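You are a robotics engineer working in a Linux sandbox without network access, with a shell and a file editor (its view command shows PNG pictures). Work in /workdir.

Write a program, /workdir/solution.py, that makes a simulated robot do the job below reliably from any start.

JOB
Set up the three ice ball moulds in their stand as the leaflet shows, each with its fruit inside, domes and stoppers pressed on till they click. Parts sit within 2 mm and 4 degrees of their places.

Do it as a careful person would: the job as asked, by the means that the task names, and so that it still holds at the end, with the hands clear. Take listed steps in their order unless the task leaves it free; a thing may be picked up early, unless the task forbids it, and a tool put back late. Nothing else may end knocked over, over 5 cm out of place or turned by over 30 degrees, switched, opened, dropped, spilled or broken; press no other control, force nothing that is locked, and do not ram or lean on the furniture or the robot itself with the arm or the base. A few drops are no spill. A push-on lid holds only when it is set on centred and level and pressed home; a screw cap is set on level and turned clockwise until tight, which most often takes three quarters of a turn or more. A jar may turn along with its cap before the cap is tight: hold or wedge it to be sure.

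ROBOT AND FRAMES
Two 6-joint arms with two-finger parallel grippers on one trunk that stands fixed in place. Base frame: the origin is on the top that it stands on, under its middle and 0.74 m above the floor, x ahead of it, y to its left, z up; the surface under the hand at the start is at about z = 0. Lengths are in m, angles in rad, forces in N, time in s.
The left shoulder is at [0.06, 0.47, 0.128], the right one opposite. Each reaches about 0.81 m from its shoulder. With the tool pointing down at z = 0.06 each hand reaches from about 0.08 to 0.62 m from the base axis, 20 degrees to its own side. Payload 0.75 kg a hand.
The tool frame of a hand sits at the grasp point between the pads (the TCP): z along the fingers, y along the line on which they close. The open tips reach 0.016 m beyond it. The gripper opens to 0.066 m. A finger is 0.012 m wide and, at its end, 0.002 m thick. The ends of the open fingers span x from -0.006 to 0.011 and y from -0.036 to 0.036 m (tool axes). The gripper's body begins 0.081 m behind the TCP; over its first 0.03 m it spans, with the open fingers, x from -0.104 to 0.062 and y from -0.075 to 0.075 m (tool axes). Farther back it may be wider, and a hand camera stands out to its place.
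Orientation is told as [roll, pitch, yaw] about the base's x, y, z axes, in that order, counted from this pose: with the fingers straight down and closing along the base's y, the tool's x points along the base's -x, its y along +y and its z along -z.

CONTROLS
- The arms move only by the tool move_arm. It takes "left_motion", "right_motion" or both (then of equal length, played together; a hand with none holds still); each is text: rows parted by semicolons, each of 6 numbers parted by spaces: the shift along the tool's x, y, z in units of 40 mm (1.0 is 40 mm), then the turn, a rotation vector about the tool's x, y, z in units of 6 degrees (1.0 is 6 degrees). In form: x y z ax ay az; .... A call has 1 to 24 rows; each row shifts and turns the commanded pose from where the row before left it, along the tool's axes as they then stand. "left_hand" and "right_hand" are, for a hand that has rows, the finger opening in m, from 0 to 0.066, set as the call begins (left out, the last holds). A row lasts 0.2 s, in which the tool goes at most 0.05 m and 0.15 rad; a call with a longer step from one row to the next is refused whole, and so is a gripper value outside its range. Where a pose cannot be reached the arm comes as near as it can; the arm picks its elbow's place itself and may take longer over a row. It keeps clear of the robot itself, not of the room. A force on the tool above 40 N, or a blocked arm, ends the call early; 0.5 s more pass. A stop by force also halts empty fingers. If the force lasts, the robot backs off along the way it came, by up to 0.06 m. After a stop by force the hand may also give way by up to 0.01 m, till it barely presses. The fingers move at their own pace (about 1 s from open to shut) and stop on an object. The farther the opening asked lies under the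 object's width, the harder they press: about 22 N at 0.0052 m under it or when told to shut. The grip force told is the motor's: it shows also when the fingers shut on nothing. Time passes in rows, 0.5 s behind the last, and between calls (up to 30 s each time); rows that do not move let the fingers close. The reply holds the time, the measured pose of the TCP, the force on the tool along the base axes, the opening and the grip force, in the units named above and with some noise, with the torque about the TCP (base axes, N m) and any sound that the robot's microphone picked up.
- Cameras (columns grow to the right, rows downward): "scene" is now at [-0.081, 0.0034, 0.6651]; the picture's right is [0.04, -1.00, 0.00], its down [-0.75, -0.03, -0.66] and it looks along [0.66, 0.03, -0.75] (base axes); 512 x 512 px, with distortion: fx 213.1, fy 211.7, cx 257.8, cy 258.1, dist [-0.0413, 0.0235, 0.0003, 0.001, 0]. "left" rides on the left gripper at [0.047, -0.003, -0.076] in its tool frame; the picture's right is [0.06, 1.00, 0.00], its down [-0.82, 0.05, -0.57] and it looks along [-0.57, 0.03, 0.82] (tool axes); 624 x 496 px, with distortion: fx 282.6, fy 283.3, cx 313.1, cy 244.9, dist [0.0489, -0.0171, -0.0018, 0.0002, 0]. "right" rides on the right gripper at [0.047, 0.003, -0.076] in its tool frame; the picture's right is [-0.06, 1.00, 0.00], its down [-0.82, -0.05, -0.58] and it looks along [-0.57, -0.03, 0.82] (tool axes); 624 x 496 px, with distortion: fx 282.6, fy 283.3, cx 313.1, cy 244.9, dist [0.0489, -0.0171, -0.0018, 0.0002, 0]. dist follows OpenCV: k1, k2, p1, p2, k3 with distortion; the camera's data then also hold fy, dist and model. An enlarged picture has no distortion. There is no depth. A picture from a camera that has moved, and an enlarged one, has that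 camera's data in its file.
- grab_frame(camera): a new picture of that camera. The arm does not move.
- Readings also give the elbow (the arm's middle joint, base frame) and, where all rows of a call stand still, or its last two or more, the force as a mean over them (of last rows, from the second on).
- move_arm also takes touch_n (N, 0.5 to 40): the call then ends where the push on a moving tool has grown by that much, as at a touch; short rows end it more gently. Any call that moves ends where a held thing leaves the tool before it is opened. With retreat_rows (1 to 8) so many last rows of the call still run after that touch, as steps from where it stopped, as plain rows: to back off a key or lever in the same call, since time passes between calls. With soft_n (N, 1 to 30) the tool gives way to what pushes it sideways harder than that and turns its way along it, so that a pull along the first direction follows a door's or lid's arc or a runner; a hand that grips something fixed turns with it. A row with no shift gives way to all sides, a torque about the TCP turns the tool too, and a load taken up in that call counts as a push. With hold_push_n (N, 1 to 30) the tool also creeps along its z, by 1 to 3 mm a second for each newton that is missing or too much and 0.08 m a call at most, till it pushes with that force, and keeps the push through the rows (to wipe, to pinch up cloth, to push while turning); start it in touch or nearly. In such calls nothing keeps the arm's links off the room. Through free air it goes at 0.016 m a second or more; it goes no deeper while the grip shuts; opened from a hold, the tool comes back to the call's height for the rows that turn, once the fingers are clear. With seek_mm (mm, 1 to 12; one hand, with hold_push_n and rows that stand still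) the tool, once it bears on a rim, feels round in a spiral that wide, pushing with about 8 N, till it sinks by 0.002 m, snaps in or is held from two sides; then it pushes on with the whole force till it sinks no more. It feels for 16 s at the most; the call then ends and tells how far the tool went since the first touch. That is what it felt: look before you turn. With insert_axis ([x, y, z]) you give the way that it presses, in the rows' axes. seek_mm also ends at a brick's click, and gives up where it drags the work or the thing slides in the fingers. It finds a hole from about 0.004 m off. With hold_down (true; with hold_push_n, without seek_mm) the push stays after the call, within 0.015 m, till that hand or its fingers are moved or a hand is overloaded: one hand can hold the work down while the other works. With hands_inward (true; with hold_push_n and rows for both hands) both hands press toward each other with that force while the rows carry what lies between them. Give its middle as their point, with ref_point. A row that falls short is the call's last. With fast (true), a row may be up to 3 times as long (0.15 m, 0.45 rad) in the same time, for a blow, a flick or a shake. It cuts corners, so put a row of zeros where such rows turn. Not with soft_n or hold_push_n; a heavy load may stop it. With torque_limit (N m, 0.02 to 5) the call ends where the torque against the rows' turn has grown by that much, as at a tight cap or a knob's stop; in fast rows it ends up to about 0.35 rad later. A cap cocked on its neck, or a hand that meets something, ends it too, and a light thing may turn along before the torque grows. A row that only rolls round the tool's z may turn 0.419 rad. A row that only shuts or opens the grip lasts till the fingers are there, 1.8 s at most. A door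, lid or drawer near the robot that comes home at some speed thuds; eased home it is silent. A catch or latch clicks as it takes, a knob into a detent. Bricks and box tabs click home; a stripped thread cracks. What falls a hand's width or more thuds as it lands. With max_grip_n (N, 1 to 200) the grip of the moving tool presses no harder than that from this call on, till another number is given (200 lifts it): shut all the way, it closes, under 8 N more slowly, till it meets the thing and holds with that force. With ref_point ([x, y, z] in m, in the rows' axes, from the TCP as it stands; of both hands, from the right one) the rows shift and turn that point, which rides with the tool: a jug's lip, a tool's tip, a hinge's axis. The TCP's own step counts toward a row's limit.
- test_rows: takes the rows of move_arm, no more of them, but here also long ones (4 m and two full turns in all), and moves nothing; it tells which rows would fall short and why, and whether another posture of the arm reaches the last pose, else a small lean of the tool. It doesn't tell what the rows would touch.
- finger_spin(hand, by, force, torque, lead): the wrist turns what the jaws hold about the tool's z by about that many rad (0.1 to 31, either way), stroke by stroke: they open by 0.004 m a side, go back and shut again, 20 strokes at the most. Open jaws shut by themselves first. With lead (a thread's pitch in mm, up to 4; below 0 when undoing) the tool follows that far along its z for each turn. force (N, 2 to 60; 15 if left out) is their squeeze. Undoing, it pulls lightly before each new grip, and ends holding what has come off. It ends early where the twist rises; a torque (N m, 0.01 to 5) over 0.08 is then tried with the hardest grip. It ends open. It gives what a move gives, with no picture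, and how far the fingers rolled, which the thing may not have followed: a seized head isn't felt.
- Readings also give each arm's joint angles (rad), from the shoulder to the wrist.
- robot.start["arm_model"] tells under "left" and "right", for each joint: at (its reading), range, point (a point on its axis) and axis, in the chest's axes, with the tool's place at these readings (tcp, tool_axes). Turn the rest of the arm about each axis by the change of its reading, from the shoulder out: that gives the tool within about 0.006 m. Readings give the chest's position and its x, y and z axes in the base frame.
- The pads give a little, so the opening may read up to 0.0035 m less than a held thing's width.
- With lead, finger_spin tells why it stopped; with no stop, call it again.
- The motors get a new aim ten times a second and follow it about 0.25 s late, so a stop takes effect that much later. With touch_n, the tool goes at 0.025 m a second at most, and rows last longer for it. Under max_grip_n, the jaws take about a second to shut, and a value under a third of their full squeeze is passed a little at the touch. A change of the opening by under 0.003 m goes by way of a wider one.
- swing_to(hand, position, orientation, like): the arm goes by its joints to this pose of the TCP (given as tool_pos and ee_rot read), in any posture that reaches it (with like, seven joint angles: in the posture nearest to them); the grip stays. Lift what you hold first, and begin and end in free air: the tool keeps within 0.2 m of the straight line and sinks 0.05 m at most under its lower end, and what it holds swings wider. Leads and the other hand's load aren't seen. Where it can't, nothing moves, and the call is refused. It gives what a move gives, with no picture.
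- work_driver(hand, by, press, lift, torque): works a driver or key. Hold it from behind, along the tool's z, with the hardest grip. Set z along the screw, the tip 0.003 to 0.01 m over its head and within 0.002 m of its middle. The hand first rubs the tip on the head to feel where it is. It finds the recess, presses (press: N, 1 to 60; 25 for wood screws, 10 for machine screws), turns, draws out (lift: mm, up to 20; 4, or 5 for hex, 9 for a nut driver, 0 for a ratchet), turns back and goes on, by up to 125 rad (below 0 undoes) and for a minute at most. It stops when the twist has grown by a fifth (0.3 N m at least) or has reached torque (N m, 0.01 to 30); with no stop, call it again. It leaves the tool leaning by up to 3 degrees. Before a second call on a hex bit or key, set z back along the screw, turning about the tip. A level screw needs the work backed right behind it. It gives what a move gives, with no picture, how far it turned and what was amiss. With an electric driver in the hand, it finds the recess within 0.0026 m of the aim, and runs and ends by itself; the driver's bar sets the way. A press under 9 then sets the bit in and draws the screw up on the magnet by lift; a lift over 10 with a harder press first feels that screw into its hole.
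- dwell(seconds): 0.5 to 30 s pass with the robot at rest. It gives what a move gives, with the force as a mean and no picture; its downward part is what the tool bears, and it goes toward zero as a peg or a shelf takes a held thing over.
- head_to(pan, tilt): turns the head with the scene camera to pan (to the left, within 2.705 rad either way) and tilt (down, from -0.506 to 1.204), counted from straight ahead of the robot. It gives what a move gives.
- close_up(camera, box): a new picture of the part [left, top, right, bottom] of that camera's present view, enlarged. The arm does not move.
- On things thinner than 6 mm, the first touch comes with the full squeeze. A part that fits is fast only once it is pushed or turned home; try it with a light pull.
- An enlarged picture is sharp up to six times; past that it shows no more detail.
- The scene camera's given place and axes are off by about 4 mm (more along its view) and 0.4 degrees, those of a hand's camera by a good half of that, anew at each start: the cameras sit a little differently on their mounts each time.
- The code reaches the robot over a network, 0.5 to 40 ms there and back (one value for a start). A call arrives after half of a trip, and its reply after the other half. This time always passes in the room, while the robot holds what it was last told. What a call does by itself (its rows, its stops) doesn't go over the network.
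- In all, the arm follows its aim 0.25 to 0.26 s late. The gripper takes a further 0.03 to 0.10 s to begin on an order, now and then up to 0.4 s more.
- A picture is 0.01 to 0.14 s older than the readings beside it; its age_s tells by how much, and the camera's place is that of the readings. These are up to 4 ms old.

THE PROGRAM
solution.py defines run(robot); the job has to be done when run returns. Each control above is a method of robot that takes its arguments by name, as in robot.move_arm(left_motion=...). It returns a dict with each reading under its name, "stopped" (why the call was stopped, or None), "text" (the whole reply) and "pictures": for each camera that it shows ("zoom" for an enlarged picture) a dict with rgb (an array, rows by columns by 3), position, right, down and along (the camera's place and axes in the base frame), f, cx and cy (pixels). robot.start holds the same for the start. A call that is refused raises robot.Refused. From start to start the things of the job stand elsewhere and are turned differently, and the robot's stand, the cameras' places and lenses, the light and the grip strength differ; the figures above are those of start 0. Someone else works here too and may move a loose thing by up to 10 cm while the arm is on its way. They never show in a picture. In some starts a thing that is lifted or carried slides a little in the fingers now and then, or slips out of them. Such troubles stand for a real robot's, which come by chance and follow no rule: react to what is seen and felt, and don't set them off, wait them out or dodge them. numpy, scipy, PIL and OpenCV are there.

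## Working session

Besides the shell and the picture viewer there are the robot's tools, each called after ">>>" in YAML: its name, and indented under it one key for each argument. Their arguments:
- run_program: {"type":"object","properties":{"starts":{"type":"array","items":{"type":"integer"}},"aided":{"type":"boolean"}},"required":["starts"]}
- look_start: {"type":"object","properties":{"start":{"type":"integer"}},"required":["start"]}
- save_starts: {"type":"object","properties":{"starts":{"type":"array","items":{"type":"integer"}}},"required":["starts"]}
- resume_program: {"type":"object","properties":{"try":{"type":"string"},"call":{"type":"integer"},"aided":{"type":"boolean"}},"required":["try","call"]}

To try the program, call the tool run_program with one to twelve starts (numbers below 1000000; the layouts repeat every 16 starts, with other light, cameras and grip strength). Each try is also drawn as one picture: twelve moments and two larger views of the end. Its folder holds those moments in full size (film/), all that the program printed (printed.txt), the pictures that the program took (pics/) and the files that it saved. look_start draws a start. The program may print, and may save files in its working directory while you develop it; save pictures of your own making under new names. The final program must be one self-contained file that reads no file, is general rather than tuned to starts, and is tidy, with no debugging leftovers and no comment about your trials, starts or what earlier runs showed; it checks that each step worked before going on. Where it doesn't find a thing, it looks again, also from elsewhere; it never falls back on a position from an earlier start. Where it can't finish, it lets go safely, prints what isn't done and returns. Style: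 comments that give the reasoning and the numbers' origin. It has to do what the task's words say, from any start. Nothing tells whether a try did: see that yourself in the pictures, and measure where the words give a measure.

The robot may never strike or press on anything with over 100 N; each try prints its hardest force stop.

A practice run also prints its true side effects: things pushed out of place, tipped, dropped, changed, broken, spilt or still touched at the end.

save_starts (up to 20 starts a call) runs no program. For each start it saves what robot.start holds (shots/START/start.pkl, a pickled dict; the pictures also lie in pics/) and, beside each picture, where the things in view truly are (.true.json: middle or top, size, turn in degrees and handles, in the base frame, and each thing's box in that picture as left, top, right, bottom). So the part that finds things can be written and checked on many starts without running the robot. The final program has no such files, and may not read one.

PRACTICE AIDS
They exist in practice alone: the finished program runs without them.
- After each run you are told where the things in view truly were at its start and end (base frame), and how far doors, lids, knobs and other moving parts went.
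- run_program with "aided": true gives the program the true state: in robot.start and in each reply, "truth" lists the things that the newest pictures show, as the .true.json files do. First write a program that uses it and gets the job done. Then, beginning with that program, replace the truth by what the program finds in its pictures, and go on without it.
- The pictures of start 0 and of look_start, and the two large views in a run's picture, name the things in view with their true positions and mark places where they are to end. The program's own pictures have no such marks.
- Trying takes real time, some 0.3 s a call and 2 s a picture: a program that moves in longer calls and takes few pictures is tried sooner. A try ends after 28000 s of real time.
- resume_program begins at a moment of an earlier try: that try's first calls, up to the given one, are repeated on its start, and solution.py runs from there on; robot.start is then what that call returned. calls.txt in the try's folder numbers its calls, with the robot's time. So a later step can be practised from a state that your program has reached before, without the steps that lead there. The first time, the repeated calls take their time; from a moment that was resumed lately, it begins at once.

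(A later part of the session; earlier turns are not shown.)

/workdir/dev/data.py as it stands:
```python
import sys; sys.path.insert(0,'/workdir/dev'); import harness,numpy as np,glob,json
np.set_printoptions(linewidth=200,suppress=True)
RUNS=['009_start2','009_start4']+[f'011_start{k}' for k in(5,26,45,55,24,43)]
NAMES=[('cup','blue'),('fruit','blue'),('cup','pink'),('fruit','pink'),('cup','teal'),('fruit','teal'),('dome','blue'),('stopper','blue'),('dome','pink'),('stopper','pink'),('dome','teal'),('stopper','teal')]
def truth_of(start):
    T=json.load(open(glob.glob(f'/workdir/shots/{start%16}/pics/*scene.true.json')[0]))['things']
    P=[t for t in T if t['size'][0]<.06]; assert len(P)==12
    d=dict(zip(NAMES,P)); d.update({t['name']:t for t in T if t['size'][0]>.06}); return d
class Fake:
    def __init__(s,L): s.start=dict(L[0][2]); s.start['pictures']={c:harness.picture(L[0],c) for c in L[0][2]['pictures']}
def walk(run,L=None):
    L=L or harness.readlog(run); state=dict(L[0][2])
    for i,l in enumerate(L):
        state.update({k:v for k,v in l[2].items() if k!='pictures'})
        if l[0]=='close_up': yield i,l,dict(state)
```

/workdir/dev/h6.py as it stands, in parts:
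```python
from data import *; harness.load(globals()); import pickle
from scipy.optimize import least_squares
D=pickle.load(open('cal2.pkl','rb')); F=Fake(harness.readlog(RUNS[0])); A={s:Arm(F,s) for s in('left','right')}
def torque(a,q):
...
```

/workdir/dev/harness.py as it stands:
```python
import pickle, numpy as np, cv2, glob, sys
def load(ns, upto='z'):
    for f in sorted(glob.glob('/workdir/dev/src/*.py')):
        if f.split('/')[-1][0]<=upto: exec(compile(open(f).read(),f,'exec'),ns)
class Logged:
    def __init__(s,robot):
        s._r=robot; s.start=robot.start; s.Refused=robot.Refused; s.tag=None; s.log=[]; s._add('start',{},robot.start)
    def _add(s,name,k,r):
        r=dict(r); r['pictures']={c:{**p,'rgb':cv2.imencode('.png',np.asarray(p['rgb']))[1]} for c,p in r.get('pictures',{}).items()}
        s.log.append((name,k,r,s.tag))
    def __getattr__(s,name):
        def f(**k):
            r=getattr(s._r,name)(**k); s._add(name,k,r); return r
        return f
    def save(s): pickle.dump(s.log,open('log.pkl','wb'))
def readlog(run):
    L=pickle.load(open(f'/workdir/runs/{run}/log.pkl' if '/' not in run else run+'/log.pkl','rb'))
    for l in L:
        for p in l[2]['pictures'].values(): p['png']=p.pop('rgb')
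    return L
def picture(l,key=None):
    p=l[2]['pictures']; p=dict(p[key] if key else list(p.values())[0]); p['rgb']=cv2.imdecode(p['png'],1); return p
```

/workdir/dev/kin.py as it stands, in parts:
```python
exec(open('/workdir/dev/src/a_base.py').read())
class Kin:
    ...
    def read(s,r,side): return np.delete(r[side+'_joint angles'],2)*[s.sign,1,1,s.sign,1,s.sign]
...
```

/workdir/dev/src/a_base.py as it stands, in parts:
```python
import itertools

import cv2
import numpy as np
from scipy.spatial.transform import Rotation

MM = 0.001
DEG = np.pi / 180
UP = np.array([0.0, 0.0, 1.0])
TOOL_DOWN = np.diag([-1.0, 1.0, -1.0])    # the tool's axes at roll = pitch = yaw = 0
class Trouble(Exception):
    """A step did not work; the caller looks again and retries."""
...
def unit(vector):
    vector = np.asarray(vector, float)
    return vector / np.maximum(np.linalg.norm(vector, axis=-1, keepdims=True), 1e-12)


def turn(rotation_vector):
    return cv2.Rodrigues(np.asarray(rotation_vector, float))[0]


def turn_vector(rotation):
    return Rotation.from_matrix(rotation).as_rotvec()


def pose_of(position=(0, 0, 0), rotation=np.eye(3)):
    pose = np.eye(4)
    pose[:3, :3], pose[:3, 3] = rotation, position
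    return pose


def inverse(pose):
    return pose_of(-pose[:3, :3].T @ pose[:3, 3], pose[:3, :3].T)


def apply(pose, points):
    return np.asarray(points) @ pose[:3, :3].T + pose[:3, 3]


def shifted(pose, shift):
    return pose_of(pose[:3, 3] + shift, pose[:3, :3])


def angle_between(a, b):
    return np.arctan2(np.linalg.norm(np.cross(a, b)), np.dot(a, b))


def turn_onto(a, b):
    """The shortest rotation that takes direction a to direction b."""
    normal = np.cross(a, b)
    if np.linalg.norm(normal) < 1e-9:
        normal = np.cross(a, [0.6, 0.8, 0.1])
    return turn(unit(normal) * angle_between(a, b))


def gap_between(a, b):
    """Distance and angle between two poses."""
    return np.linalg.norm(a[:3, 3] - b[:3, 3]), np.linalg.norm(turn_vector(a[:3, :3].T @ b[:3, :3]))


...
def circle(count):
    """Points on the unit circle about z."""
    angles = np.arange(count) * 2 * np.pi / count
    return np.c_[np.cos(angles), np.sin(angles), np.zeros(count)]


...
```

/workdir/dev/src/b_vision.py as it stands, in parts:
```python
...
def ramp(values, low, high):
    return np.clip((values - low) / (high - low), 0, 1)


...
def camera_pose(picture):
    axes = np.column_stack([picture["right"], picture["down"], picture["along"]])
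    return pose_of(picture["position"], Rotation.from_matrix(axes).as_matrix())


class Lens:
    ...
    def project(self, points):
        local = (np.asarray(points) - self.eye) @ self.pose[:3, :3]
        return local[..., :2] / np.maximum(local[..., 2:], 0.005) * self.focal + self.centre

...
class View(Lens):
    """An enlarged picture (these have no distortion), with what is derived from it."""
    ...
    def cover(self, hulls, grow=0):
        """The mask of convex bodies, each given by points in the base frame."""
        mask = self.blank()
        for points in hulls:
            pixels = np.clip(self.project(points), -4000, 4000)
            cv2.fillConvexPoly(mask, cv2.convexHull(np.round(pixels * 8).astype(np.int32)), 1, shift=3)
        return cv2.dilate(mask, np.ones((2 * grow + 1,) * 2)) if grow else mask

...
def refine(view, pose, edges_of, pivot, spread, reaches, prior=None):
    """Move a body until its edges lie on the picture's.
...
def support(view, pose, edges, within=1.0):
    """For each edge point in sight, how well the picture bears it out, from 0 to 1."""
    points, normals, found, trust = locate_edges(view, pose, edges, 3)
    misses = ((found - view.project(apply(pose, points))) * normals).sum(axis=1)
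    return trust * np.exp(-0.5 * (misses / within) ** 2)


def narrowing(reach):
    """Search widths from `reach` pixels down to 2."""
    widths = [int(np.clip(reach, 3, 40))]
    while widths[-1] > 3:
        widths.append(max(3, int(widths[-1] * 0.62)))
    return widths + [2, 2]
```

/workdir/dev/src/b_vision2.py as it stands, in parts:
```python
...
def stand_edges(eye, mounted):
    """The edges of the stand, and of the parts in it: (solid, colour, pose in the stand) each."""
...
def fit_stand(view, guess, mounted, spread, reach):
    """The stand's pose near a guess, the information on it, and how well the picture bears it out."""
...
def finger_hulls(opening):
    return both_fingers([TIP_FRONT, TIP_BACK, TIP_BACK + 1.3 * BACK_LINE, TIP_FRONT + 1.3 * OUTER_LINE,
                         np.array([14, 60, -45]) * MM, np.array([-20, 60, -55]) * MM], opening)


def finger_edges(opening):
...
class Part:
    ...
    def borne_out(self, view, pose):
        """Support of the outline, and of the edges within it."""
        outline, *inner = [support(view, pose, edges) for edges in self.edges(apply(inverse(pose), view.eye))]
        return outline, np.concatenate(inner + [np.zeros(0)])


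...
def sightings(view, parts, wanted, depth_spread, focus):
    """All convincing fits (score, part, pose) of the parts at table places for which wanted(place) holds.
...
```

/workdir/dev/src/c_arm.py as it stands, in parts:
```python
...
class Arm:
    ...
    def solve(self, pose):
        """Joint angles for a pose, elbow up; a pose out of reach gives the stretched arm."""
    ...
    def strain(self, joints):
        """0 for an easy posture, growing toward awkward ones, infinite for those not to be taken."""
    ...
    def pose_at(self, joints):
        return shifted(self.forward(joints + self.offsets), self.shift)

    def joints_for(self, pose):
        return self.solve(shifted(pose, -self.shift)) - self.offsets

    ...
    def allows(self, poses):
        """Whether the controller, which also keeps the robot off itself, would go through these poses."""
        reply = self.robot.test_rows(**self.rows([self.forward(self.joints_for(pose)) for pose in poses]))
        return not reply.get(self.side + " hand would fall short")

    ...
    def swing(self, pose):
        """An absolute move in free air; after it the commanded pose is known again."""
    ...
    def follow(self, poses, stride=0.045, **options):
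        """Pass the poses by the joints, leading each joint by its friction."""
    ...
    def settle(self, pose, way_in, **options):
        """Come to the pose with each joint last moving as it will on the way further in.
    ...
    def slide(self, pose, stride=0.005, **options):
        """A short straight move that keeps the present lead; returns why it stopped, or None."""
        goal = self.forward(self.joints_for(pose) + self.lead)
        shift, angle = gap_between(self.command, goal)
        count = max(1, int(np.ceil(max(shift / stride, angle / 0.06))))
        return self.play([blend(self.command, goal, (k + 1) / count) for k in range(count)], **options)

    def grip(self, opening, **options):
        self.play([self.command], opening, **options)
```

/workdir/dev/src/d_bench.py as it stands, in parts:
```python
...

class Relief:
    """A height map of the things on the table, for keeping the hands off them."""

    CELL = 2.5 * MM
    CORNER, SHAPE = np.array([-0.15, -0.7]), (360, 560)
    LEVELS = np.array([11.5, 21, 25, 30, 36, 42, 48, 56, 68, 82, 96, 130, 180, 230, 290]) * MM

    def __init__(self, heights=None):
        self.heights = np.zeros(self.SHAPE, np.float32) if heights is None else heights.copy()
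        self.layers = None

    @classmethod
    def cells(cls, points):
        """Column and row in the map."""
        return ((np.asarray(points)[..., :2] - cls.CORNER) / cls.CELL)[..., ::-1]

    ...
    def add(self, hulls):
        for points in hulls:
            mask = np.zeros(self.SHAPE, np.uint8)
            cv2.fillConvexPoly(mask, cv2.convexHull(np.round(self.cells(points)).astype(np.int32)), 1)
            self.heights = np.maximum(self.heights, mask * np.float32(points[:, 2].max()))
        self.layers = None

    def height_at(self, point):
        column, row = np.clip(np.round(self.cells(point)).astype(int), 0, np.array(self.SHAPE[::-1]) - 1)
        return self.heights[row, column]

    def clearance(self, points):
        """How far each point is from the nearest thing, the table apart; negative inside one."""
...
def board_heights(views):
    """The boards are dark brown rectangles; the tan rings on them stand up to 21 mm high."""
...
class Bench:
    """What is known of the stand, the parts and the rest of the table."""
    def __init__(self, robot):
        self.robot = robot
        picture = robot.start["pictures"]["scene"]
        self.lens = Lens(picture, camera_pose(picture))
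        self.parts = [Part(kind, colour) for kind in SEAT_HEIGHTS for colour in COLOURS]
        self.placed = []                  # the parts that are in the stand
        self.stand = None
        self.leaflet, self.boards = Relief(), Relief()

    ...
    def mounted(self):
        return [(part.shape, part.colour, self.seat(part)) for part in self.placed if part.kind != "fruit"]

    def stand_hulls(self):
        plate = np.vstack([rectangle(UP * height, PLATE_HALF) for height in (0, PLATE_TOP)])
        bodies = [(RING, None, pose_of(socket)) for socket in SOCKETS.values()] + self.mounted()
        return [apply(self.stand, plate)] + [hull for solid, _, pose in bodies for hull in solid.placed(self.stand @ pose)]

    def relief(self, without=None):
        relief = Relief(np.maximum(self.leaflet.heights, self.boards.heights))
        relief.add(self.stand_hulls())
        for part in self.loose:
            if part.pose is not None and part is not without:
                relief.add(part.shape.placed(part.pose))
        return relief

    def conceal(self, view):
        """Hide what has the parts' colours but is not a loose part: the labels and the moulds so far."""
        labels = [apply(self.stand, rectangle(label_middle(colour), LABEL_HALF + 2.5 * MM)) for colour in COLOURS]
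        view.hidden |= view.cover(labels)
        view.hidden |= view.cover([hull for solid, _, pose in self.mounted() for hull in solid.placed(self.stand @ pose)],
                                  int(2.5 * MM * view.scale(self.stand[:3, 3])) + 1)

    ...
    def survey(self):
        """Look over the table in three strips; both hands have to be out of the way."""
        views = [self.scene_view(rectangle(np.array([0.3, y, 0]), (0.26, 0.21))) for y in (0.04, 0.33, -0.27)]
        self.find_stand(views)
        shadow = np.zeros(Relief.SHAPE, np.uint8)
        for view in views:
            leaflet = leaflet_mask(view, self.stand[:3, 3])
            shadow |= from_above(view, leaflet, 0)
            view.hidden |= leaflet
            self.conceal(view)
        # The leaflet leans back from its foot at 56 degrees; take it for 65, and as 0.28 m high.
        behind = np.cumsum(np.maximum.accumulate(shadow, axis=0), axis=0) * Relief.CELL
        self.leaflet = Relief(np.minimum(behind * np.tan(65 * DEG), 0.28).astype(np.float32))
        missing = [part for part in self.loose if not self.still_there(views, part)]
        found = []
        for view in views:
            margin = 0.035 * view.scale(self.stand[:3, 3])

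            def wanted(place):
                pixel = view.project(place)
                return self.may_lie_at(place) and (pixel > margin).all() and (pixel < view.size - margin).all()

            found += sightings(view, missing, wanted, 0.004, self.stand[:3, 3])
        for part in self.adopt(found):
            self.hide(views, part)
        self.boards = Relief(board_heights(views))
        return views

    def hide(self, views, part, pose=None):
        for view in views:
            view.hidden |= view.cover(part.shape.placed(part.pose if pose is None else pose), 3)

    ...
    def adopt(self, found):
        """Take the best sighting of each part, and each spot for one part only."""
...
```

```bash
cd /workdir/dev; cat > src/e_hand.py <<'E'


# ---------------------------------------------------------------- the hands

WHOLE_VIEW, NEAR_VIEW = [0, 0, 624, 496], [112, 0, 512, 318]      # the latter: what lies before the fingers
# Spread of the joints' reading errors (rad) and of the arm's place as the scene camera has it (m).
ERROR_SPREAD = np.array([13, 5, 8, 40, 23, 38, 7, 5, 4]) * 1e-3


def hand_outline(opening):
    """Points on the outside of the hand, in the tool frame, from the robot's data sheet."""
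    fingers = [(x, opening / 2 + thick, 0.016 - back)
               for back in np.array([0, 5, 11, 19, 30, 44, 60, 78]) * MM
               for x in np.linspace(-3 * MM - 0.33 * back, 9 * MM + 0.19 * back, 3)
               for thick in (0, 2.5 * MM + 0.45 * back)]
    body = [(x, y, -0.081) for x in np.linspace(-0.104, 0.062, 8) for y in np.linspace(-0.075, 0.075, 7)]
    camera = [(0.064, y, -0.064) for y in (-0.021, 0, 0.021)]
    wrist = [(x, y, z) for x in (-0.07, 0.07) for y in (-0.07, 0.07) for z in (-0.13, -0.19)]
    return np.vstack([fingers, np.array(fingers) * [1, -1, 1], body, camera, wrist])


class Hand(Arm):
    """An arm with its camera, and the part that it holds."""

    def __init__(self, robot, side):
        super().__init__(robot, side)
        self.told_mount = inverse(self.reading) @ camera_pose(robot.start["pictures"][side])
        self.mount = self.told_mount      # the camera in the tool frame
        self.held, self.grasp = None, None        # the part, and its pose in the tool frame
        # Parked here, the arm hides none of the work from the scene camera.
        self.rest = pose_of([0.33, 0.9 * self.shoulder[1], 0.25], TOOL_DOWN)

    def outline(self, opening):
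        points = hand_outline(opening)
        return np.vstack([points] + [hull[::3] for hull in self.held.shape.placed(self.grasp)]) if self.held else points

    def look(self, box=WHOLE_VIEW):
        picture = self.robot.close_up(camera=self.side, box=box)["pictures"]["zoom"]
        # The arm may have crept since its last reply; the picture's place tells by how much.
        reading = camera_pose(picture) @ inverse(self.told_mount)
        self.joints, self.reading = self.joints + self.solve(reading) - self.solve(self.reading), reading
        view = View(picture, self.pose @ self.mount)
        view.hidden |= view.cover([apply(self.pose, hull) for hull in finger_hulls(self.opening)], 4)
        return view

    def align_camera(self):
        """Correct the camera's mounting error, by the fingers that it sees."""
        view = View(self.robot.close_up(camera=self.side, box=WHOLE_VIEW)["pictures"]["zoom"], self.told_mount)
        edges = finger_edges(self.opening)
        pose, _ = refine(view, np.eye(4), lambda eye: [edges], view.eye, [0.003] * 6, narrowing(25))
        dbg('fingers', self.side, support(view, pose, edges).mean(), pose[:3, 3] / MM, turn_vector(pose[:3, :3]) / DEG)  #DBG
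        if support(view, pose, edges).mean() < 0.6:
            raise Trouble(f"the {self.side} camera does not make out its fingers")
        self.mount = inverse(pose) @ self.told_mount

    def learn(self, sights):
        """Fit the arm's errors to sights, each its joint readings and the tool's true pose."""
        def misses(errors):
            self.offsets, self.shift = np.split(errors * ERROR_SPREAD, [6])
            poses = [(self.pose_at(joints), true) for joints, true in sights]
            return np.concatenate([errors] + [np.r_[(a - b)[:3, 3] / MM, turn_vector(a[:3, :3] @ b[:3, :3].T) / (0.4 * DEG)]
                                              for a, b in poses])

        return np.abs(misses(least_squares(misses, np.zeros(9), loss="soft_l1").x)[9:]).max()

    def see_held(self, view):
        """Measure how the part sits in the fingers, and hide it in the view."""
        part, local = self.held, copy.copy(view)
        local.pose = self.mount
        # Flat pads centre it between them and square it to them; it is free to slide and to rock.
        spread = [4 * MM, 0.6 * MM, 4 * MM, 1.5 * DEG, 8 * DEG, 1.5 * DEG]
        pivot = UP * GRIPS[part.kind].height if part.kind != "fruit" else part.shape.middle
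        fits = []
        for reach in (3, 10, 25):
            grasp, _ = refine(local, self.grasp, part.edges, pivot, spread, narrowing(reach))
            outline, inner = part.borne_out(local, grasp)
            fits.append((np.concatenate([outline, inner]).sum() / (len(outline) + len(inner) + 5), grasp))
        quality, grasp = max(fits, key=lambda fit: fit[0])
        dbg('  held', [round(f[0], 2) for f in fits], (apply(grasp, pivot) - apply(self.grasp, pivot)) / MM, turn_vector(grasp[:3, :3] @ self.grasp[:3, :3].T) / DEG)  #DBG
        show(local, [(grasp, part.edges(apply(inverse(grasp), local.eye)))])  #DBG
        if quality < 0.3:
            raise Trouble(f"the {part.name} cannot be made out in the hand")
        self.grasp = grasp
        view.hidden |= local.cover(part.shape.placed(grasp), 4)
E
cat > src/f_plan.py <<'E'


# ---------------------------------------------------------------- choosing how to hold a part

# height: where on the part's axis the pads meet it; bite: how far from the fingertips that is;
# width: of the part there; lean: how far the tool may lean off the part's axis when it is set in;
# entry: how far it goes into what takes it. The heights keep the fingertips 3 mm or more above
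# the socket's ring, the dome's shoulder and the dome's neck.
Grip = collections.namedtuple("Grip", "height bite width lean entry")
GRIPS = {"cup": Grip(27 * MM, 8 * MM, 57 * MM, 30 * DEG, 14 * MM),
         "fruit": Grip(None, 5 * MM, None, 20 * DEG, 32 * MM),
         "dome": Grip(35.5 * MM, 4.5 * MM, 22 * MM, 35 * DEG, 7 * MM),
         "stopper": Grip(17 * MM, 4 * MM, 17.6 * MM, 50 * DEG, 8.8 * MM)}
SPINS = [pose_of(rotation=turn(UP * angle)) for angle in np.arange(0, 360, 15) * DEG]
LEANS = np.arange(-180, 180, 10) * DEG
HOVER = 60 * MM                           # from this far back the hand's camera sees a part whole
RELAY_COST = 5                            # of setting a part down on the way, against strain and crowding


def grip_point(part):
    return part.shape.middle if part.kind == "fruit" else UP * GRIPS[part.kind].height


def grip_width(part):
    return GRIPS[part.kind].width or part.shape.height


def open_width(part):
    return min(FULL_OPEN, grip_width(part) + 14 * MM)


def holding(part, lean):
    """The tool's pose in the part's frame: closing across its axis, and leaning about that line."""
    rotation = turn([0, lean, 0]) @ TOOL_DOWN
    return pose_of(grip_point(part) - rotation @ (TIPS - UP * GRIPS[part.kind].bite), rotation)


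def backed(pose, distance):
    return shifted(pose, -distance * pose[:3, 2])


def squared(part):
    """The part's pose, turned about its own axis so that its y is level."""
    axis = UP if part.kind == "fruit" else part.pose[:3, 2]
    level = unit(np.cross(UP, axis)) if abs(axis[2]) < np.cos(DEG) else unit(np.cross(axis, [1, 0, 0]))
    rotation = np.column_stack([np.cross(level, axis), level, axis])
    return pose_of(part.middle - rotation @ part.shape.middle, rotation)


def spun(hand, frame, hold, relief, opening):
    """The tool poses, as (cost, pose), that hold a part at `frame`; it is round, so there are many."""
    points = hand_outline(opening)
    room = 1 * MM + 0.07 * (0.016 - points[:, 2])        # pose errors grow with the distance from the tips
    options = []
    for pose in (frame @ spin @ hold for spin in SPINS):
        tilt = angle_between(pose[:3, 2], -UP)
        if tilt < 56 * DEG:
            cost = hand.strain(hand.joints_for(pose)) + 0.5 * hand.strain(hand.joints_for(backed(pose, HOVER)))
            if cost < np.inf:
                placed = apply(pose, points)
                gaps = np.minimum(relief.clearance(placed), placed[:, 2]) - room
                crowding = 0.08 * np.square(ramp(gaps, 10 * MM, 0)).sum() + 2 * max(0, -gaps.min() / MM)
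                options.append((cost + crowding + (tilt / (35 * DEG)) ** 2, pose))
    return options


def cheapest(options):
    return min((option[0] for option in options), default=np.inf)


def first_allowed(options):
    """The cheapest (cost, pose, hand) that the controller accepts, or None."""
    refused = []
    for cost, pose, hand in sorted(options, key=lambda option: option[0]):
        if cost < 25 and len(refused) < 12 and not any(
                other is hand and gap_between(pose, bad)[1] < 20 * DEG for bad, other in refused):
            if hand.allows([shifted(backed(pose, HOVER), 0.04 * UP), backed(pose, HOVER), pose]):
                return cost, pose, hand
            dbg('  refused', hand.side, cost, hand.joints_for(pose))  #DBG
            refused.append((pose, hand))
    return None


def seat_options(bench, hand, part, hold):
    """The ways for this hand to set the part in, held thus."""
    lean = angle_between(hold[:3, 2], -UP)
    if lean > GRIPS[part.kind].lean + 6 * DEG:
        return []
    frame = bench.stand @ bench.seat(part)
    if part.kind == "fruit":
        # The fingers go into the cup, so only the rest of the hand is checked.
        frame = shifted(frame, UP * (GRIPS["fruit"].entry + 2 * MM))
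    options = spun(hand, frame, hold, bench.relief(without=part), open_width(part))
    return [(cost + 0.5 * (lean / GRIPS[part.kind].lean) ** 2, pose) for cost, pose in options]


def pick_options(bench, hand, part):
    """The ways for this hand to take the part, with the cost of getting it home from there."""
    relief, options = bench.relief(without=part), []
    direct = {lean: cheapest(seat_options(bench, hand, part, holding(part, lean))) for lean in LEANS}
    for lean in LEANS:
        # A fruit has no axis, so how it is taken does not bind how it is set in.
        onward = min(direct.values()) if part.kind == "fruit" else direct[lean]
        # The tool can turn a part by about 90 degrees in one go: a head-down one is first laid on its side.
        turns = 1 if abs(lean) < 51 * DEG else 2 if abs(lean) < 141 * DEG else np.inf
        onward = min(onward, turns * RELAY_COST + (lean / (45 * DEG)) ** 2 * 0.3)
        if onward < np.inf:
            options += [(cost + onward, pose, hand)
                        for cost, pose in spun(hand, squared(part), holding(part, lean), relief, open_width(part))]
    return options


def way_across(hand, goal, relief, opening):
    """Poses up, across by the joints and down to the goal, as low as the things on the way allow.

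    A load is carried low, so that it has not far to fall.
    """
    here, points = hand.pose, hand.outline(max(opening, hand.opening))
    room, stride = (0.013, 0.02) if hand.held else (0.028, 0.04)
    for height in np.arange(min(here[2, 3], goal[2, 3]), 0.34, 0.008):
        def raised(pose):
            return shifted(pose, UP * max(0, height - pose[2, 3]))

        first, last = hand.joints_for(raised(here)), hand.joints_for(raised(goal))
        count = max(1.2 * gap_between(raised(here), raised(goal))[0] / stride, np.abs(last - first).max() / 0.12)
        poses = [raised(hand.pose_at(joints)) for joints in np.linspace(first, last, int(count) + 2)]
        placed = np.stack([apply(pose, points) for pose in poses])
        if min(relief.clearance(placed).min(), placed[..., 2].min()) > room:
            return poses + [goal]
    raise Trouble(f"the {hand.side} hand has no clear way")
E
cat > src/g_job.py <<'E'


# ---------------------------------------------------------------- the job

class Job:
    def __init__(self, robot):
        self.bench = Bench(robot)
        self.hands = [Hand(robot, side) for side in ("left", "right")]

    # -- getting about

    def go(self, hand, goal, opening=None):
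        if not hand.exact:
            hand.follow([shifted(hand.pose, 0.04 * UP)])
            hand.swing(hand.pose)
        poses = way_across(hand, goal, self.bench.relief(without=hand.held), opening or 0)
        hand.follow(poses, stride=0.025 if hand.held else 0.045, opening=opening)

    def park(self):
        for hand in self.hands:
            if gap_between(hand.pose, hand.rest)[0] > 0.04:
                self.go(hand, hand.rest)

    def calibrate(self, hand):
        """Learn the arm's reading errors from pictures of the stand, taken in several postures."""
        bench, sights = self.bench, []
        hand.align_camera()
        side = np.sign(hand.shoulder[1])
        for y, height, roll in ((0.07, 0.13, 0), (0.0, 0.11, 1.4), (0.06, 0.09, -1.4), (0.0, 0.12, -2.6),
                                (0.03, 0.1, 0.7), (0.05, 0.11, -0.7), (0.03, 0.12, 2.4)):
            joints = hand.joints_for(pose_of(apply(bench.stand, [0, side * y, height]), TOOL_DOWN))
            pose = hand.pose_at(np.r_[joints[:5], roll])
            self.go(hand, pose)
            hand.settle(pose, -UP)
            spread, reach = ([0.004] * 3 + [0.02] * 3, 0.008) if sights else ([0.012] * 3 + [0.06] * 3, 0.02)
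            seen, _, quality = fit_stand(hand.look(), bench.stand, bench.mounted(), spread, reach)
            dbg('cal', hand.side, quality, (seen - bench.stand)[:3, 3] / MM, turn_vector(seen[:3, :3] @ bench.stand[:3, :3].T) / DEG)  #DBG
            if quality > 0.4:
                sights.append((hand.joints, bench.stand @ inverse(seen) @ hand.pose))
                if hand.learn(sights) < 3 and len(sights) >= 4:
                    dbg('  learnt', hand.learn(sights), hand.offsets * 1000, hand.shift / MM)  #DBG
                    return
        raise Trouble(f"the {hand.side} camera does not make out the stand")

    # -- taking a part

    def spot(self, hand, part):
        """Find the part anew with the hand's camera."""
        bench, expected = self.bench, part.middle
        view = hand.look(NEAR_VIEW)
        bench.conceal(view)
        alike = [other for other in bench.loose if other.cue == part.cue]
        found = sightings(view, alike, lambda place: np.linalg.norm((place - expected)[:2]) < 0.04, 0.008, expected)
        dbg('  spot', [(round(s, 2), p.name, ((apply(q, p.shape.middle) - expected) / MM).round(), round(angle_between(q[:3, 2], UP) / DEG)) for s, p, q in found])  #DBG
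        show(view, [(q, p.edges(apply(inverse(q), view.eye))) for s, p, q in found])  #DBG
        if part not in bench.adopt(found):
            part.pose = None
            raise Trouble(f"the {part.name} is not where it was seen")

    def hover_over(self, part):
        """Bring the best placed hand over the part; returns it and its pose for the grasp."""
        looking = None
        for _ in range(5):
            options = [option for hand in self.hands for option in pick_options(self.bench, hand, part)]
            if looking:                   # changing hand or posture has to be worth it
                options = [(cost + (0.5 * gap_between(pose, hand.pose)[1] if hand is looking else 1.5), pose, hand)
                           for cost, pose, hand in options]
            choice = first_allowed(options)
            if choice is None:
                raise Trouble(f"no hand gets at the {part.name}")
            cost, pose, hand = choice
            dbg(' plan', hand.side, cost, 'tilt', angle_between(pose[:3, 2], -UP) / DEG, 'lean', angle_between(pose[:3, 2], -squared(part)[:3, 2]) / DEG, hand.joints_for(pose))  #DBG
            shift, angle = gap_between(hand.pose, backed(pose, HOVER))
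            if hand is looking and shift < 0.025 and angle < 18 * DEG:
                return hand, pose
            if looking and hand is not looking:
                self.park()
            self.go(hand, backed(pose, HOVER), FULL_OPEN)
            self.spot(hand, part)
            looking = hand
        raise Trouble(f"the {part.name} looks different from each side")

    def pick(self, part):
        hand, pose = self.hover_over(part)
        hold, way_in = inverse(squared(part)) @ pose, pose[:3, 2]
        # Line up with the fingertips just short of the part, and check once more where it lies.
        nearest = (np.vstack(part.shape.placed(inverse(hold)))[:, 2]).min()
        short = TIPS[2] - nearest + 6 * MM
        for _ in range(5):
            hand.settle(backed(pose, short), way_in, opening=open_width(part))
            view, before = hand.look(NEAR_VIEW), part.pose
            part.pose, _ = refine(view, before, part.edges, grip_point(part), [0.003] * 3 + [3 * DEG] * 3, narrowing(12))
            show(view, [(part.pose, part.edges(apply(inverse(part.pose), view.eye)))])  #DBG
            outline = part.borne_out(view, part.pose)[0]
            if outline.sum() < 0.4 * len(outline) + 3:
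                part.pose = None
                raise Trouble(f"the {part.name} has moved")
            pose = shifted(pose, apply(part.pose, grip_point(part)) - apply(before, grip_point(part)))
            miss = apply(inverse(hand.pose), backed(pose, short)[:3, 3])
            dbg('  near', outline.mean(), (apply(part.pose, grip_point(part)) - apply(before, grip_point(part))) / MM, 'miss', miss / MM)  #DBG
            if np.abs(miss[:2]).max() < 1.6 * MM:
                break
        stopped = hand.slide(pose, touch_n=12)
        dbg('  down', stopped, apply(inverse(hand.pose), pose[:3, 3]) / MM, hand.force)  #DBG
        if stopped:
            raise Trouble(f"the fingers met something at the {part.name}")
        hand.grip(0, max_grip_n=8 if part.kind == "fruit" else 200)
        dbg('  width', hand.opening / MM, grip_width(part) / MM)  #DBG
        if not -4.5 * MM < hand.opening - grip_width(part) < 1.5 * MM:
            hand.grip(open_width(part))
            raise Trouble(f"the fingers did not close on the {part.name}")
        # The pads have centred it.
        grasp = inverse(hand.pose) @ squared(part)
        point, axis = apply(grasp, grip_point(part)), grasp[:3, 2]
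        rotation = turn_onto(axis, axis * [1, 0, 1]) @ grasp[:3, :3]
        hand.held, hand.grasp = part, pose_of(point * [1, 0, 1] - rotation @ grip_point(part), rotation)
        part.pose = None
        return hand

    # -- setting it in

    def release(self, hand, opening):
        hand.held = None
        hand.grip(opening)

    def line_up(self, hand, pose):
        """Hold the part just over its seat, true to the stand as the hand's camera sees it.

        Returns the tool's pose with the part home, and the direction in.
        """
        bench, part = self.bench, hand.held
        entry, stand = GRIPS[part.kind].entry, bench.stand
        for attempt in range(7):
            gap = 4 * MM if attempt else 16 * MM
            way_in = -stand[:3, 2]
            hand.settle(shifted(pose, -way_in * (entry + gap)), way_in)
            view = hand.look()
            hand.see_held(view)
            stand, _, quality = fit_stand(view, stand, bench.mounted(), [0.003] * 3 + [0.012] * 3, 0.004)
            show(view, [(stand, stand_edges(apply(inverse(stand), view.eye), bench.mounted()))], same=True)  #DBG
            if quality < 0.35:
                raise Trouble("the stand is not where it was seen")
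            seat, now = stand @ bench.seat(part), hand.pose @ hand.grasp
            if part.kind == "fruit":
                foot = apply(now, part.shape.middle) - UP * part.shape.radius
                tilt, home = 0, shifted(now, seat[:3, 3] - foot)
            else:
                foot, tilt = now[:3, 3], angle_between(now[:3, 2], seat[:3, 2])
                home = pose_of(seat[:3, 3], turn_onto(now[:3, 2], seat[:3, 2]) @ now[:3, :3])
            pose, miss = home @ inverse(hand.grasp), apply(inverse(seat), foot)
            dbg('  line', quality, (apply(stand, SOCKETS[part.colour]) - apply(bench.stand, SOCKETS[part.colour])) / MM, turn_vector(stand[:3, :3] @ bench.stand[:3, :3].T) / DEG, 'miss', (miss - UP * (entry + gap)) / MM, tilt / DEG)  #DBG
            if attempt and np.linalg.norm(miss[:2]) < (0.8 + 0.15 * attempt) * MM and tilt < 2 * DEG:
                return pose, way_in
        raise Trouble(f"the {part.name} does not come true over its seat")

    def set_in(self, hand, pose):
        part = hand.held
        self.go(hand, shifted(pose, UP * (GRIPS[part.kind].entry + 25 * MM)))
        pose, way_in = self.line_up(hand, pose)
        hand.heard = ""
        if part.kind == "fruit":
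            stopped = hand.slide(shifted(pose, -way_in * 12 * MM))
            self.release(hand, grip_width(part) + 4 * MM)
        else:
            stopped = hand.slide(shifted(pose, way_in * 2 * MM), stride=0.003)
            dbg('  in', stopped, (hand.pose - pose)[:3, 3] / MM, hand.force)  #DBG
            if part.kind != "cup":
                for depth in range(5, 45, 4):
                    stopped = hand.slide(shifted(pose, way_in * depth * MM))
                    dbg('   press', depth, stopped, (hand.pose - pose)[:3, 3] / MM, hand.force, 'click' in hand.heard)  #DBG
                    if stopped or "click" in hand.heard:
                        break
                hand.slide(pose, stride=0.01)
            self.release(hand, open_width(part))
        hand.follow([shifted(hand.pose, 0.02 * UP), shifted(hand.pose, 0.05 * UP)])
        self.bench.placed.append(part)

    def mount(self, part):
        self.park()
        self.bench.survey()
        if part.pose is None:
            raise Trouble(f"the {part.name} is not to be seen")
        hand = self.pick(part)
        if part.kind == "fruit":
            holds = [holding(part, lean) for lean in LEANS]
        else:
            holds = [inverse(hand.grasp)]
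        choice = first_allowed([(cost, pose, hand) for hold in holds for cost, pose in seat_options(self.bench, hand, part, hold)])
        cost, pose, _ = choice
        dbg(' seat', cost, hand.joints_for(pose))  #DBG
        if part.kind == "fruit":
            pose = shifted(pose, -UP * (GRIPS["fruit"].entry + 2 * MM))
        self.set_in(hand, pose)

    def do(self):
        for hand in self.hands:
            hand.swing(hand.rest)
        self.bench.survey()
        for hand in self.hands:
            self.calibrate(hand)
            self.park()
        for part in self.bench.parts:
            dbg('==', part.name)  #DBG
            self.mount(part)
        self.park()


def run(robot):
    Job(robot).do()
E
python3 - <<'E'
p='/workdir/dev/src/a_base.py'; s=open(p).read()
s=s.replace("import itertools\n","import collections\nimport copy\nimport itertools\n").replace("from scipy.spatial","from scipy.optimize import least_squares\nfrom scipy.spatial"); open(p,'w').write(s)
p='/workdir/dev/src/e_hand.py'; s=open(p).read()
s=s.replace('''pivot = UP * GRIPS[part.kind].height if part.kind != "fruit" else part.shape.middle''','pivot = grip_point(part)'); open(p,'w').write(s)
p='/workdir/dev/src/d_bench.py'; s=open(p).read()
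s=s.replace('''        for part in self.adopt(found):
            self.hide(views, part)
        self.boards = Relief(board_heights(views))
        return views
''','''        found = self.adopt(found)
        for part in found:
            self.hide(views, part)
        self.boards = Relief(board_heights(views))
        for part in found:
            self.lay_down(part)
        return views

    def lay_down(self, part):
        """Size tells a part's distance poorly: move it along the line of sight until it rests."""
        points, sight = np.vstack(part.shape.placed(part.pose)), unit(part.middle - self.lens.eye)
        foot = points[points[:, 2] < points[:, 2].min() + 0.5 * MM].mean(axis=0)
        for floor in (BOARD_TOP, 0):
            shift = sight * (floor - foot[2]) / sight[2]
            if (self.boards.height_at(foot + shift) > 0) == (floor > 0):
                part.pose = shifted(part.pose, shift)
                return
''')
s=s.replace('''        relief = Relief(np.maximum(self.leaflet.heights, self.boards.heights))
        relief.add(self.stand_hulls())
        for part in self.loose:
            if part.pose is not None and part is not without:
                relief.add(part.shape.placed(part.pose))
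        return relief
''','''        relief = Relief(np.maximum(self.leaflet.heights, self.boards.heights))
        relief.add(self.stand_hulls() + [MAST])
        for part in self.loose:
            if part.pose is not None and part is not without:
                relief.add(part.shape.placed(part.pose))
        return relief
''')
s=s.replace('''

class Relief:''','''MAST = 0.045 * circle(12) + 0.4 * UP                 # the scene camera's mast stands at the origin


class Relief:''',1).replace("130, 180, 230, 290]","130, 180, 230, 290, 410]")
s=s.replace('''            mask = np.zeros(self.SHAPE, np.uint8)
            cv2.fillConvexPoly(mask, cv2.convexHull(np.round(self.cells(points)).astype(np.int32)), 1)
            self.heights = np.maximum(self.heights, mask * np.float32(points[:, 2].max()))
''','''            body = np.zeros_like(self.heights)
            cv2.fillConvexPoly(body, cv2.convexHull(np.round(self.cells(points)).astype(np.int32)), points[:, 2].max())
            np.maximum(self.heights, body, out=self.heights)
''')
open(p,'w').write(s)
p='/workdir/dev/src/f_plan.py'; s=open(p).read()
s=s.replace('''def seat_options(bench, hand, part, hold):''','''def seat_options(bench, relief, hand, part, hold):''').replace("spun(hand, frame, hold, bench.relief(without=part), open_width(part))","spun(hand, frame, hold, relief, open_width(part))").replace("cheapest(seat_options(bench, hand,","cheapest(seat_options(bench, relief, hand,")
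open(p,'w').write(s)
p='/workdir/dev/src/g_job.py'; s=open(p).read()
s=s.replace("        choice = first_allowed([(cost, pose, hand) for hold in holds for cost, pose in seat_options(self.bench, hand","        relief = self.bench.relief()\n        choice = first_allowed([(cost, pose, hand) for hold in holds for cost, pose in seat_options(self.bench, relief, hand")
open(p,'w').write(s)
E
cat >> harness.py <<'E'
import os,traceback,time
class Dev:
    """debug hooks shared by live runs and replays"""
    def __init__(s,ns,out='.'):
        s.ns=ns; s.n=0; s.out=out; s.im=None; s.robot=None; s.f=open(out+'/dbg.txt','w'); os.makedirs(out+'/dbg',exist_ok=True); ns['dbg']=s.dbg; ns['show']=s.show
    def dbg(s,*a):
        def f(x):
            if isinstance(x,np.ndarray): return '['+' '.join(f'{v:.1f}' if abs(x).max()>3.2 else f'{v:.2f}' for v in x.ravel())+']'
            if isinstance(x,(float,np.floating)): return f'{x:.2f}'
            if isinstance(x,(list,tuple)): return '('+', '.join(map(f,x))+')'
            return str(x)
        print(len(s.robot.log)-1,*map(f,a),file=s.f,flush=True)
    def show(s,view,items,same=False):
        if not same: s.im=cv2.resize(np.clip(view.rgb,0,255).astype(np.uint8)[...,::-1],None,fx=1.5,fy=1.5)
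        for pose,groups in items:
            for e in groups:
                for p in view.project(s.ns['apply'](pose,e.points)):
                    if (p>0).all() and (p<view.size-1).all() and not view.hidden[int(p[1]),int(p[0])]:
                        cv2.circle(s.im,tuple(int(v) for v in np.round(((p+.5)*1.5-.5)*8)),9,(0,255,0) if same else (0,255,255),-1,cv2.LINE_AA,3)
        cv2.imwrite(f'{s.out}/dbg/{len(s.robot.log)-1:03d}.jpg',s.im)
def live(robot):
    ns={}; load(ns); d=Dev(ns); d.robot=r=Logged(robot)
    try: ns['run'](r)
    except Exception: traceback.print_exc(limit=-3,file=sys.stdout)
    finally: r.save()
class Replay:
    class Refused(Exception): pass
    def __init__(s,L):
        s.L=L; s.log=[]; s.start=s._next('start')
    def _next(s,name):
        l=s.L[len(s.log)]; assert l[0]==name,(len(s.log),l[0],name); s.log.append(0); r=dict(l[2]); r['pictures']={c:picture(l,c) for c in l[2]['pictures']}; return r
    def __getattr__(s,name): return lambda **k:s._next(name)
E
cat > /workdir/solution.py <<'E'
import sys; sys.path.insert(0,'/workdir/dev')
import harness
def run(robot): harness.live(robot)
E
cp /workdir/solution.py /workdir/dev/live.py; python3 h7.py | grep -v "^   " 
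```

```text
009_start2 [ 0.7 10.2  0. ] [1.7 0.9 0.4] [-0.1  0.3 -0.3] 5.0 0.5
009_start4 [1.7 5.2 0. ] [1.  0.4 0.3] [-0.4  0.3 -0.3] 5.4 0.8
011_start5 [ 1.5 -3.8  0. ] [0.6 2.  0.2] [ 0.7 -0.3 -0.3] 5.8 0.5
011_start26 [ 5.5 -3.1  0. ] [1.3 0.6 0.2] [ 0.4 -0.2 -0.3] 4.9 0.5
011_start45 [6.7 4.7 0. ] [0.7 0.7 0.8] [0.4 0.6 0.1] 5.5 0.6
011_start55 [2.2 6.9 0. ] [1.7 1.7 0.5] [ 0.5 -1.2 -0.1] 5.3 0.7
011_start24 [ 1.7 -0.8  0. ] [2.6 1.3 2.8] [ 1.1  0.2 -1.2] 6.1 0.5
011_start43 [ 6.7 -7.5  0. ] [1.2 1.1 0.4] [-0.1 -1.4 -0.3] 6.1 0.9
```

>>> run_program:
  starts: [0]
  aided: true

```text
start 0: the program ran to its end; ended at 89 s after 49 calls; force stops 0; side effects: none; picture: runs/012_start0/film.png
truly, at the start (base frame, m): mould cup middle [0.421, 0.399, 0.029], turned -146.0 degrees; cherry middle [0.178, 0.232, 0.011], turned -111.0 degrees; mould cup middle [0.245, 0.399, 0.026], turned -146.0 degrees; melon ball middle [0.306, 0.237, 0.023], turned 162.0 degrees; mould cup middle [0.182, 0.12, 0.018], turned 166.0 degrees; green grape middle [0.366, 0.114, 0.01], turned -134.0 degrees; mould dome middle [0.21, -0.314, 0.027], turned -20.0 degrees; mould stopper middle [0.304, -0.255, 0.023], turned 77.0 degrees; mould dome middle [0.299, -0.375, 0.021], turned -9.0 degrees; mould stopper middle [0.171, -0.212, 0.012], turned -44.0 degrees; mould dome middle [0.386, 0.007, 0.021], turned 32.0 degrees; mould stopper middle [0.193, -0.14, 0.012], turned 128.0 degrees; fruit board middle [0.353, 0.331, 0.007], turned -93.0 degrees; ice mould stand middle [0.28, 0.05, 0.012], turned -90.0 degrees; dome board middle [0.325, -0.218, 0.01], turned -90.0 degrees; ice ball moulds leaflet middle [0.584, 0.04, 0.133], turned -93.0 degrees
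truly, at the end (base frame, m): mould cup middle [0.42, 0.399, 0.029], turned -143.0 degrees; cherry middle [0.178, 0.232, 0.011], turned -111.0 degrees; mould cup middle [0.245, 0.399, 0.026], turned -146.0 degrees; melon ball middle [0.306, 0.237, 0.023], turned 162.0 degrees; mould cup middle [0.182, 0.12, 0.018], turned 166.0 degrees; green grape middle [0.366, 0.114, 0.01], turned -134.0 degrees; mould dome middle [0.21, -0.314, 0.027], turned -20.0 degrees; mould stopper middle [0.304, -0.255, 0.023], turned 77.0 degrees; mould dome middle [0.299, -0.375, 0.021], turned -9.0 degrees; mould stopper middle [0.171, -0.212, 0.012], turned -44.0 degrees; mould dome middle [0.386, 0.007, 0.021], turned 32.0 degrees; mould stopper middle [0.193, -0.14, 0.012], turned 128.0 degrees; fruit board middle [0.353, 0.331, 0.007], turned -93.0 degrees; dome board middle [0.325, -0.218, 0.01], turned -90.0 degrees; ice mould stand middle [0.28, 0.05, 0.012], turned -90.0 degrees; ice ball moulds leaflet middle [0.584, 0.04, 0.133], turned -93.0 degrees
Traceback (most recent call last):
  File "/workdir/dev/src/g_job.py", line 158, in set_in
    self.go(hand, shifted(pose, UP * (GRIPS[part.kind].entry + 25 * MM)))
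    ~~~~~~~^^^^^^^^^^^^^^^^^^^^^^^^^^^^^^^^^^^^^^^^^^^^^^^^^^^^^^^^^^^^^^
  File "/workdir/dev/src/g_job.py", line 17, in go
    hand.follow(poses, stride=0.025 if hand.held else 0.045, opening=opening)
    ~~~~~~~~~~~^^^^^^^^^^^^^^^^^^^^^^^^^^^^^^^^^^^^^^^^^^^^^^^^^^^^^^^^^^^^^^
  File "/workdir/dev/src/c_arm.py", line 159, in follow
    raise Trouble(f"the {self.side} arm was stopped on its way: {stopped}")
Trouble: the left arm was stopped on its way: stopped in row 9 (left hand): the held thing left the tool; the commanded pose is now the measured one
```

```bash
cd /workdir/runs/012_start0; cat dbg.txt; ls dbg; tail -8 calls.txt
```

```text
6 fingers left 0.97 [-1.1 2.0 6.6] [0.05 0.03 0.14]
9 cal left 0.78 [9.3 -4.9 0.7] [0.34 -2.39 0.25]
12 cal left 0.83 [-0.99 1.67 -1.69] [0.32 0.21 -0.13]
16 cal left 0.74 [1.07 0.80 -0.60] [0.07 0.01 0.03]
19 cal left 0.78 [0.69 0.37 0.25] [-0.12 -0.17 -0.06]
19   learnt 1.16 [7.7 -1.0 2.4 -36.9 12.7 19.8] [1.3 4.0 0.3]
21 fingers right 0.99 [-0.21 -2.24 2.23] [-0.05 0.03 -0.14]
24 cal right 0.76 [2.6 -5.4 -2.4] [-1.22 -1.26 2.56]
27 cal right 0.76 [0.89 -1.02 -0.20] [0.15 0.33 0.44]
31 cal right 0.76 [0.06 -1.09 -0.32] [-0.04 0.07 -0.08]
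34 cal right 0.83 [0.46 -1.50 -0.75] [-0.03 0.15 -0.01]
34   learnt 1.39 [2.9 -1.3 -0.9 23.8 -8.3 46.8] [1.24 -0.19 0.41]
36 == blue cup
40  plan left 0.52 tilt 0.06 lean 0.00 [-0.21 0.19 1.96 0.04 0.97 0.04]
42   spot ((1.39, blue cup, [3.00 -2.00 1.00], 0), (1.10, blue dome, [3.0 -2.0 6.0], 173))
43  plan left 0.53 tilt 0.12 lean 0.00 [-0.21 0.20 1.95 0.03 0.98 0.04]
45   near 0.97 [0.01 -0.14 0.23] miss [-0.66 0.75 0.49]
46   down None [0.40 -1.03 -0.12] [0.80 -0.30 1.30]
47   width 55.90 57.00
48  seat 0.63 [-1.01 0.33 1.76 0.04 1.04 -0.24]
042.jpg
045.jpg
42 80.2 s close_up
43 81.2 s test_rows
44 83.4 s move_arm
45 83.4 s close_up
46 85.0 s move_arm
47 86.5 s move_arm
48 86.6 s test_rows
49 88.8 s move_arm
```

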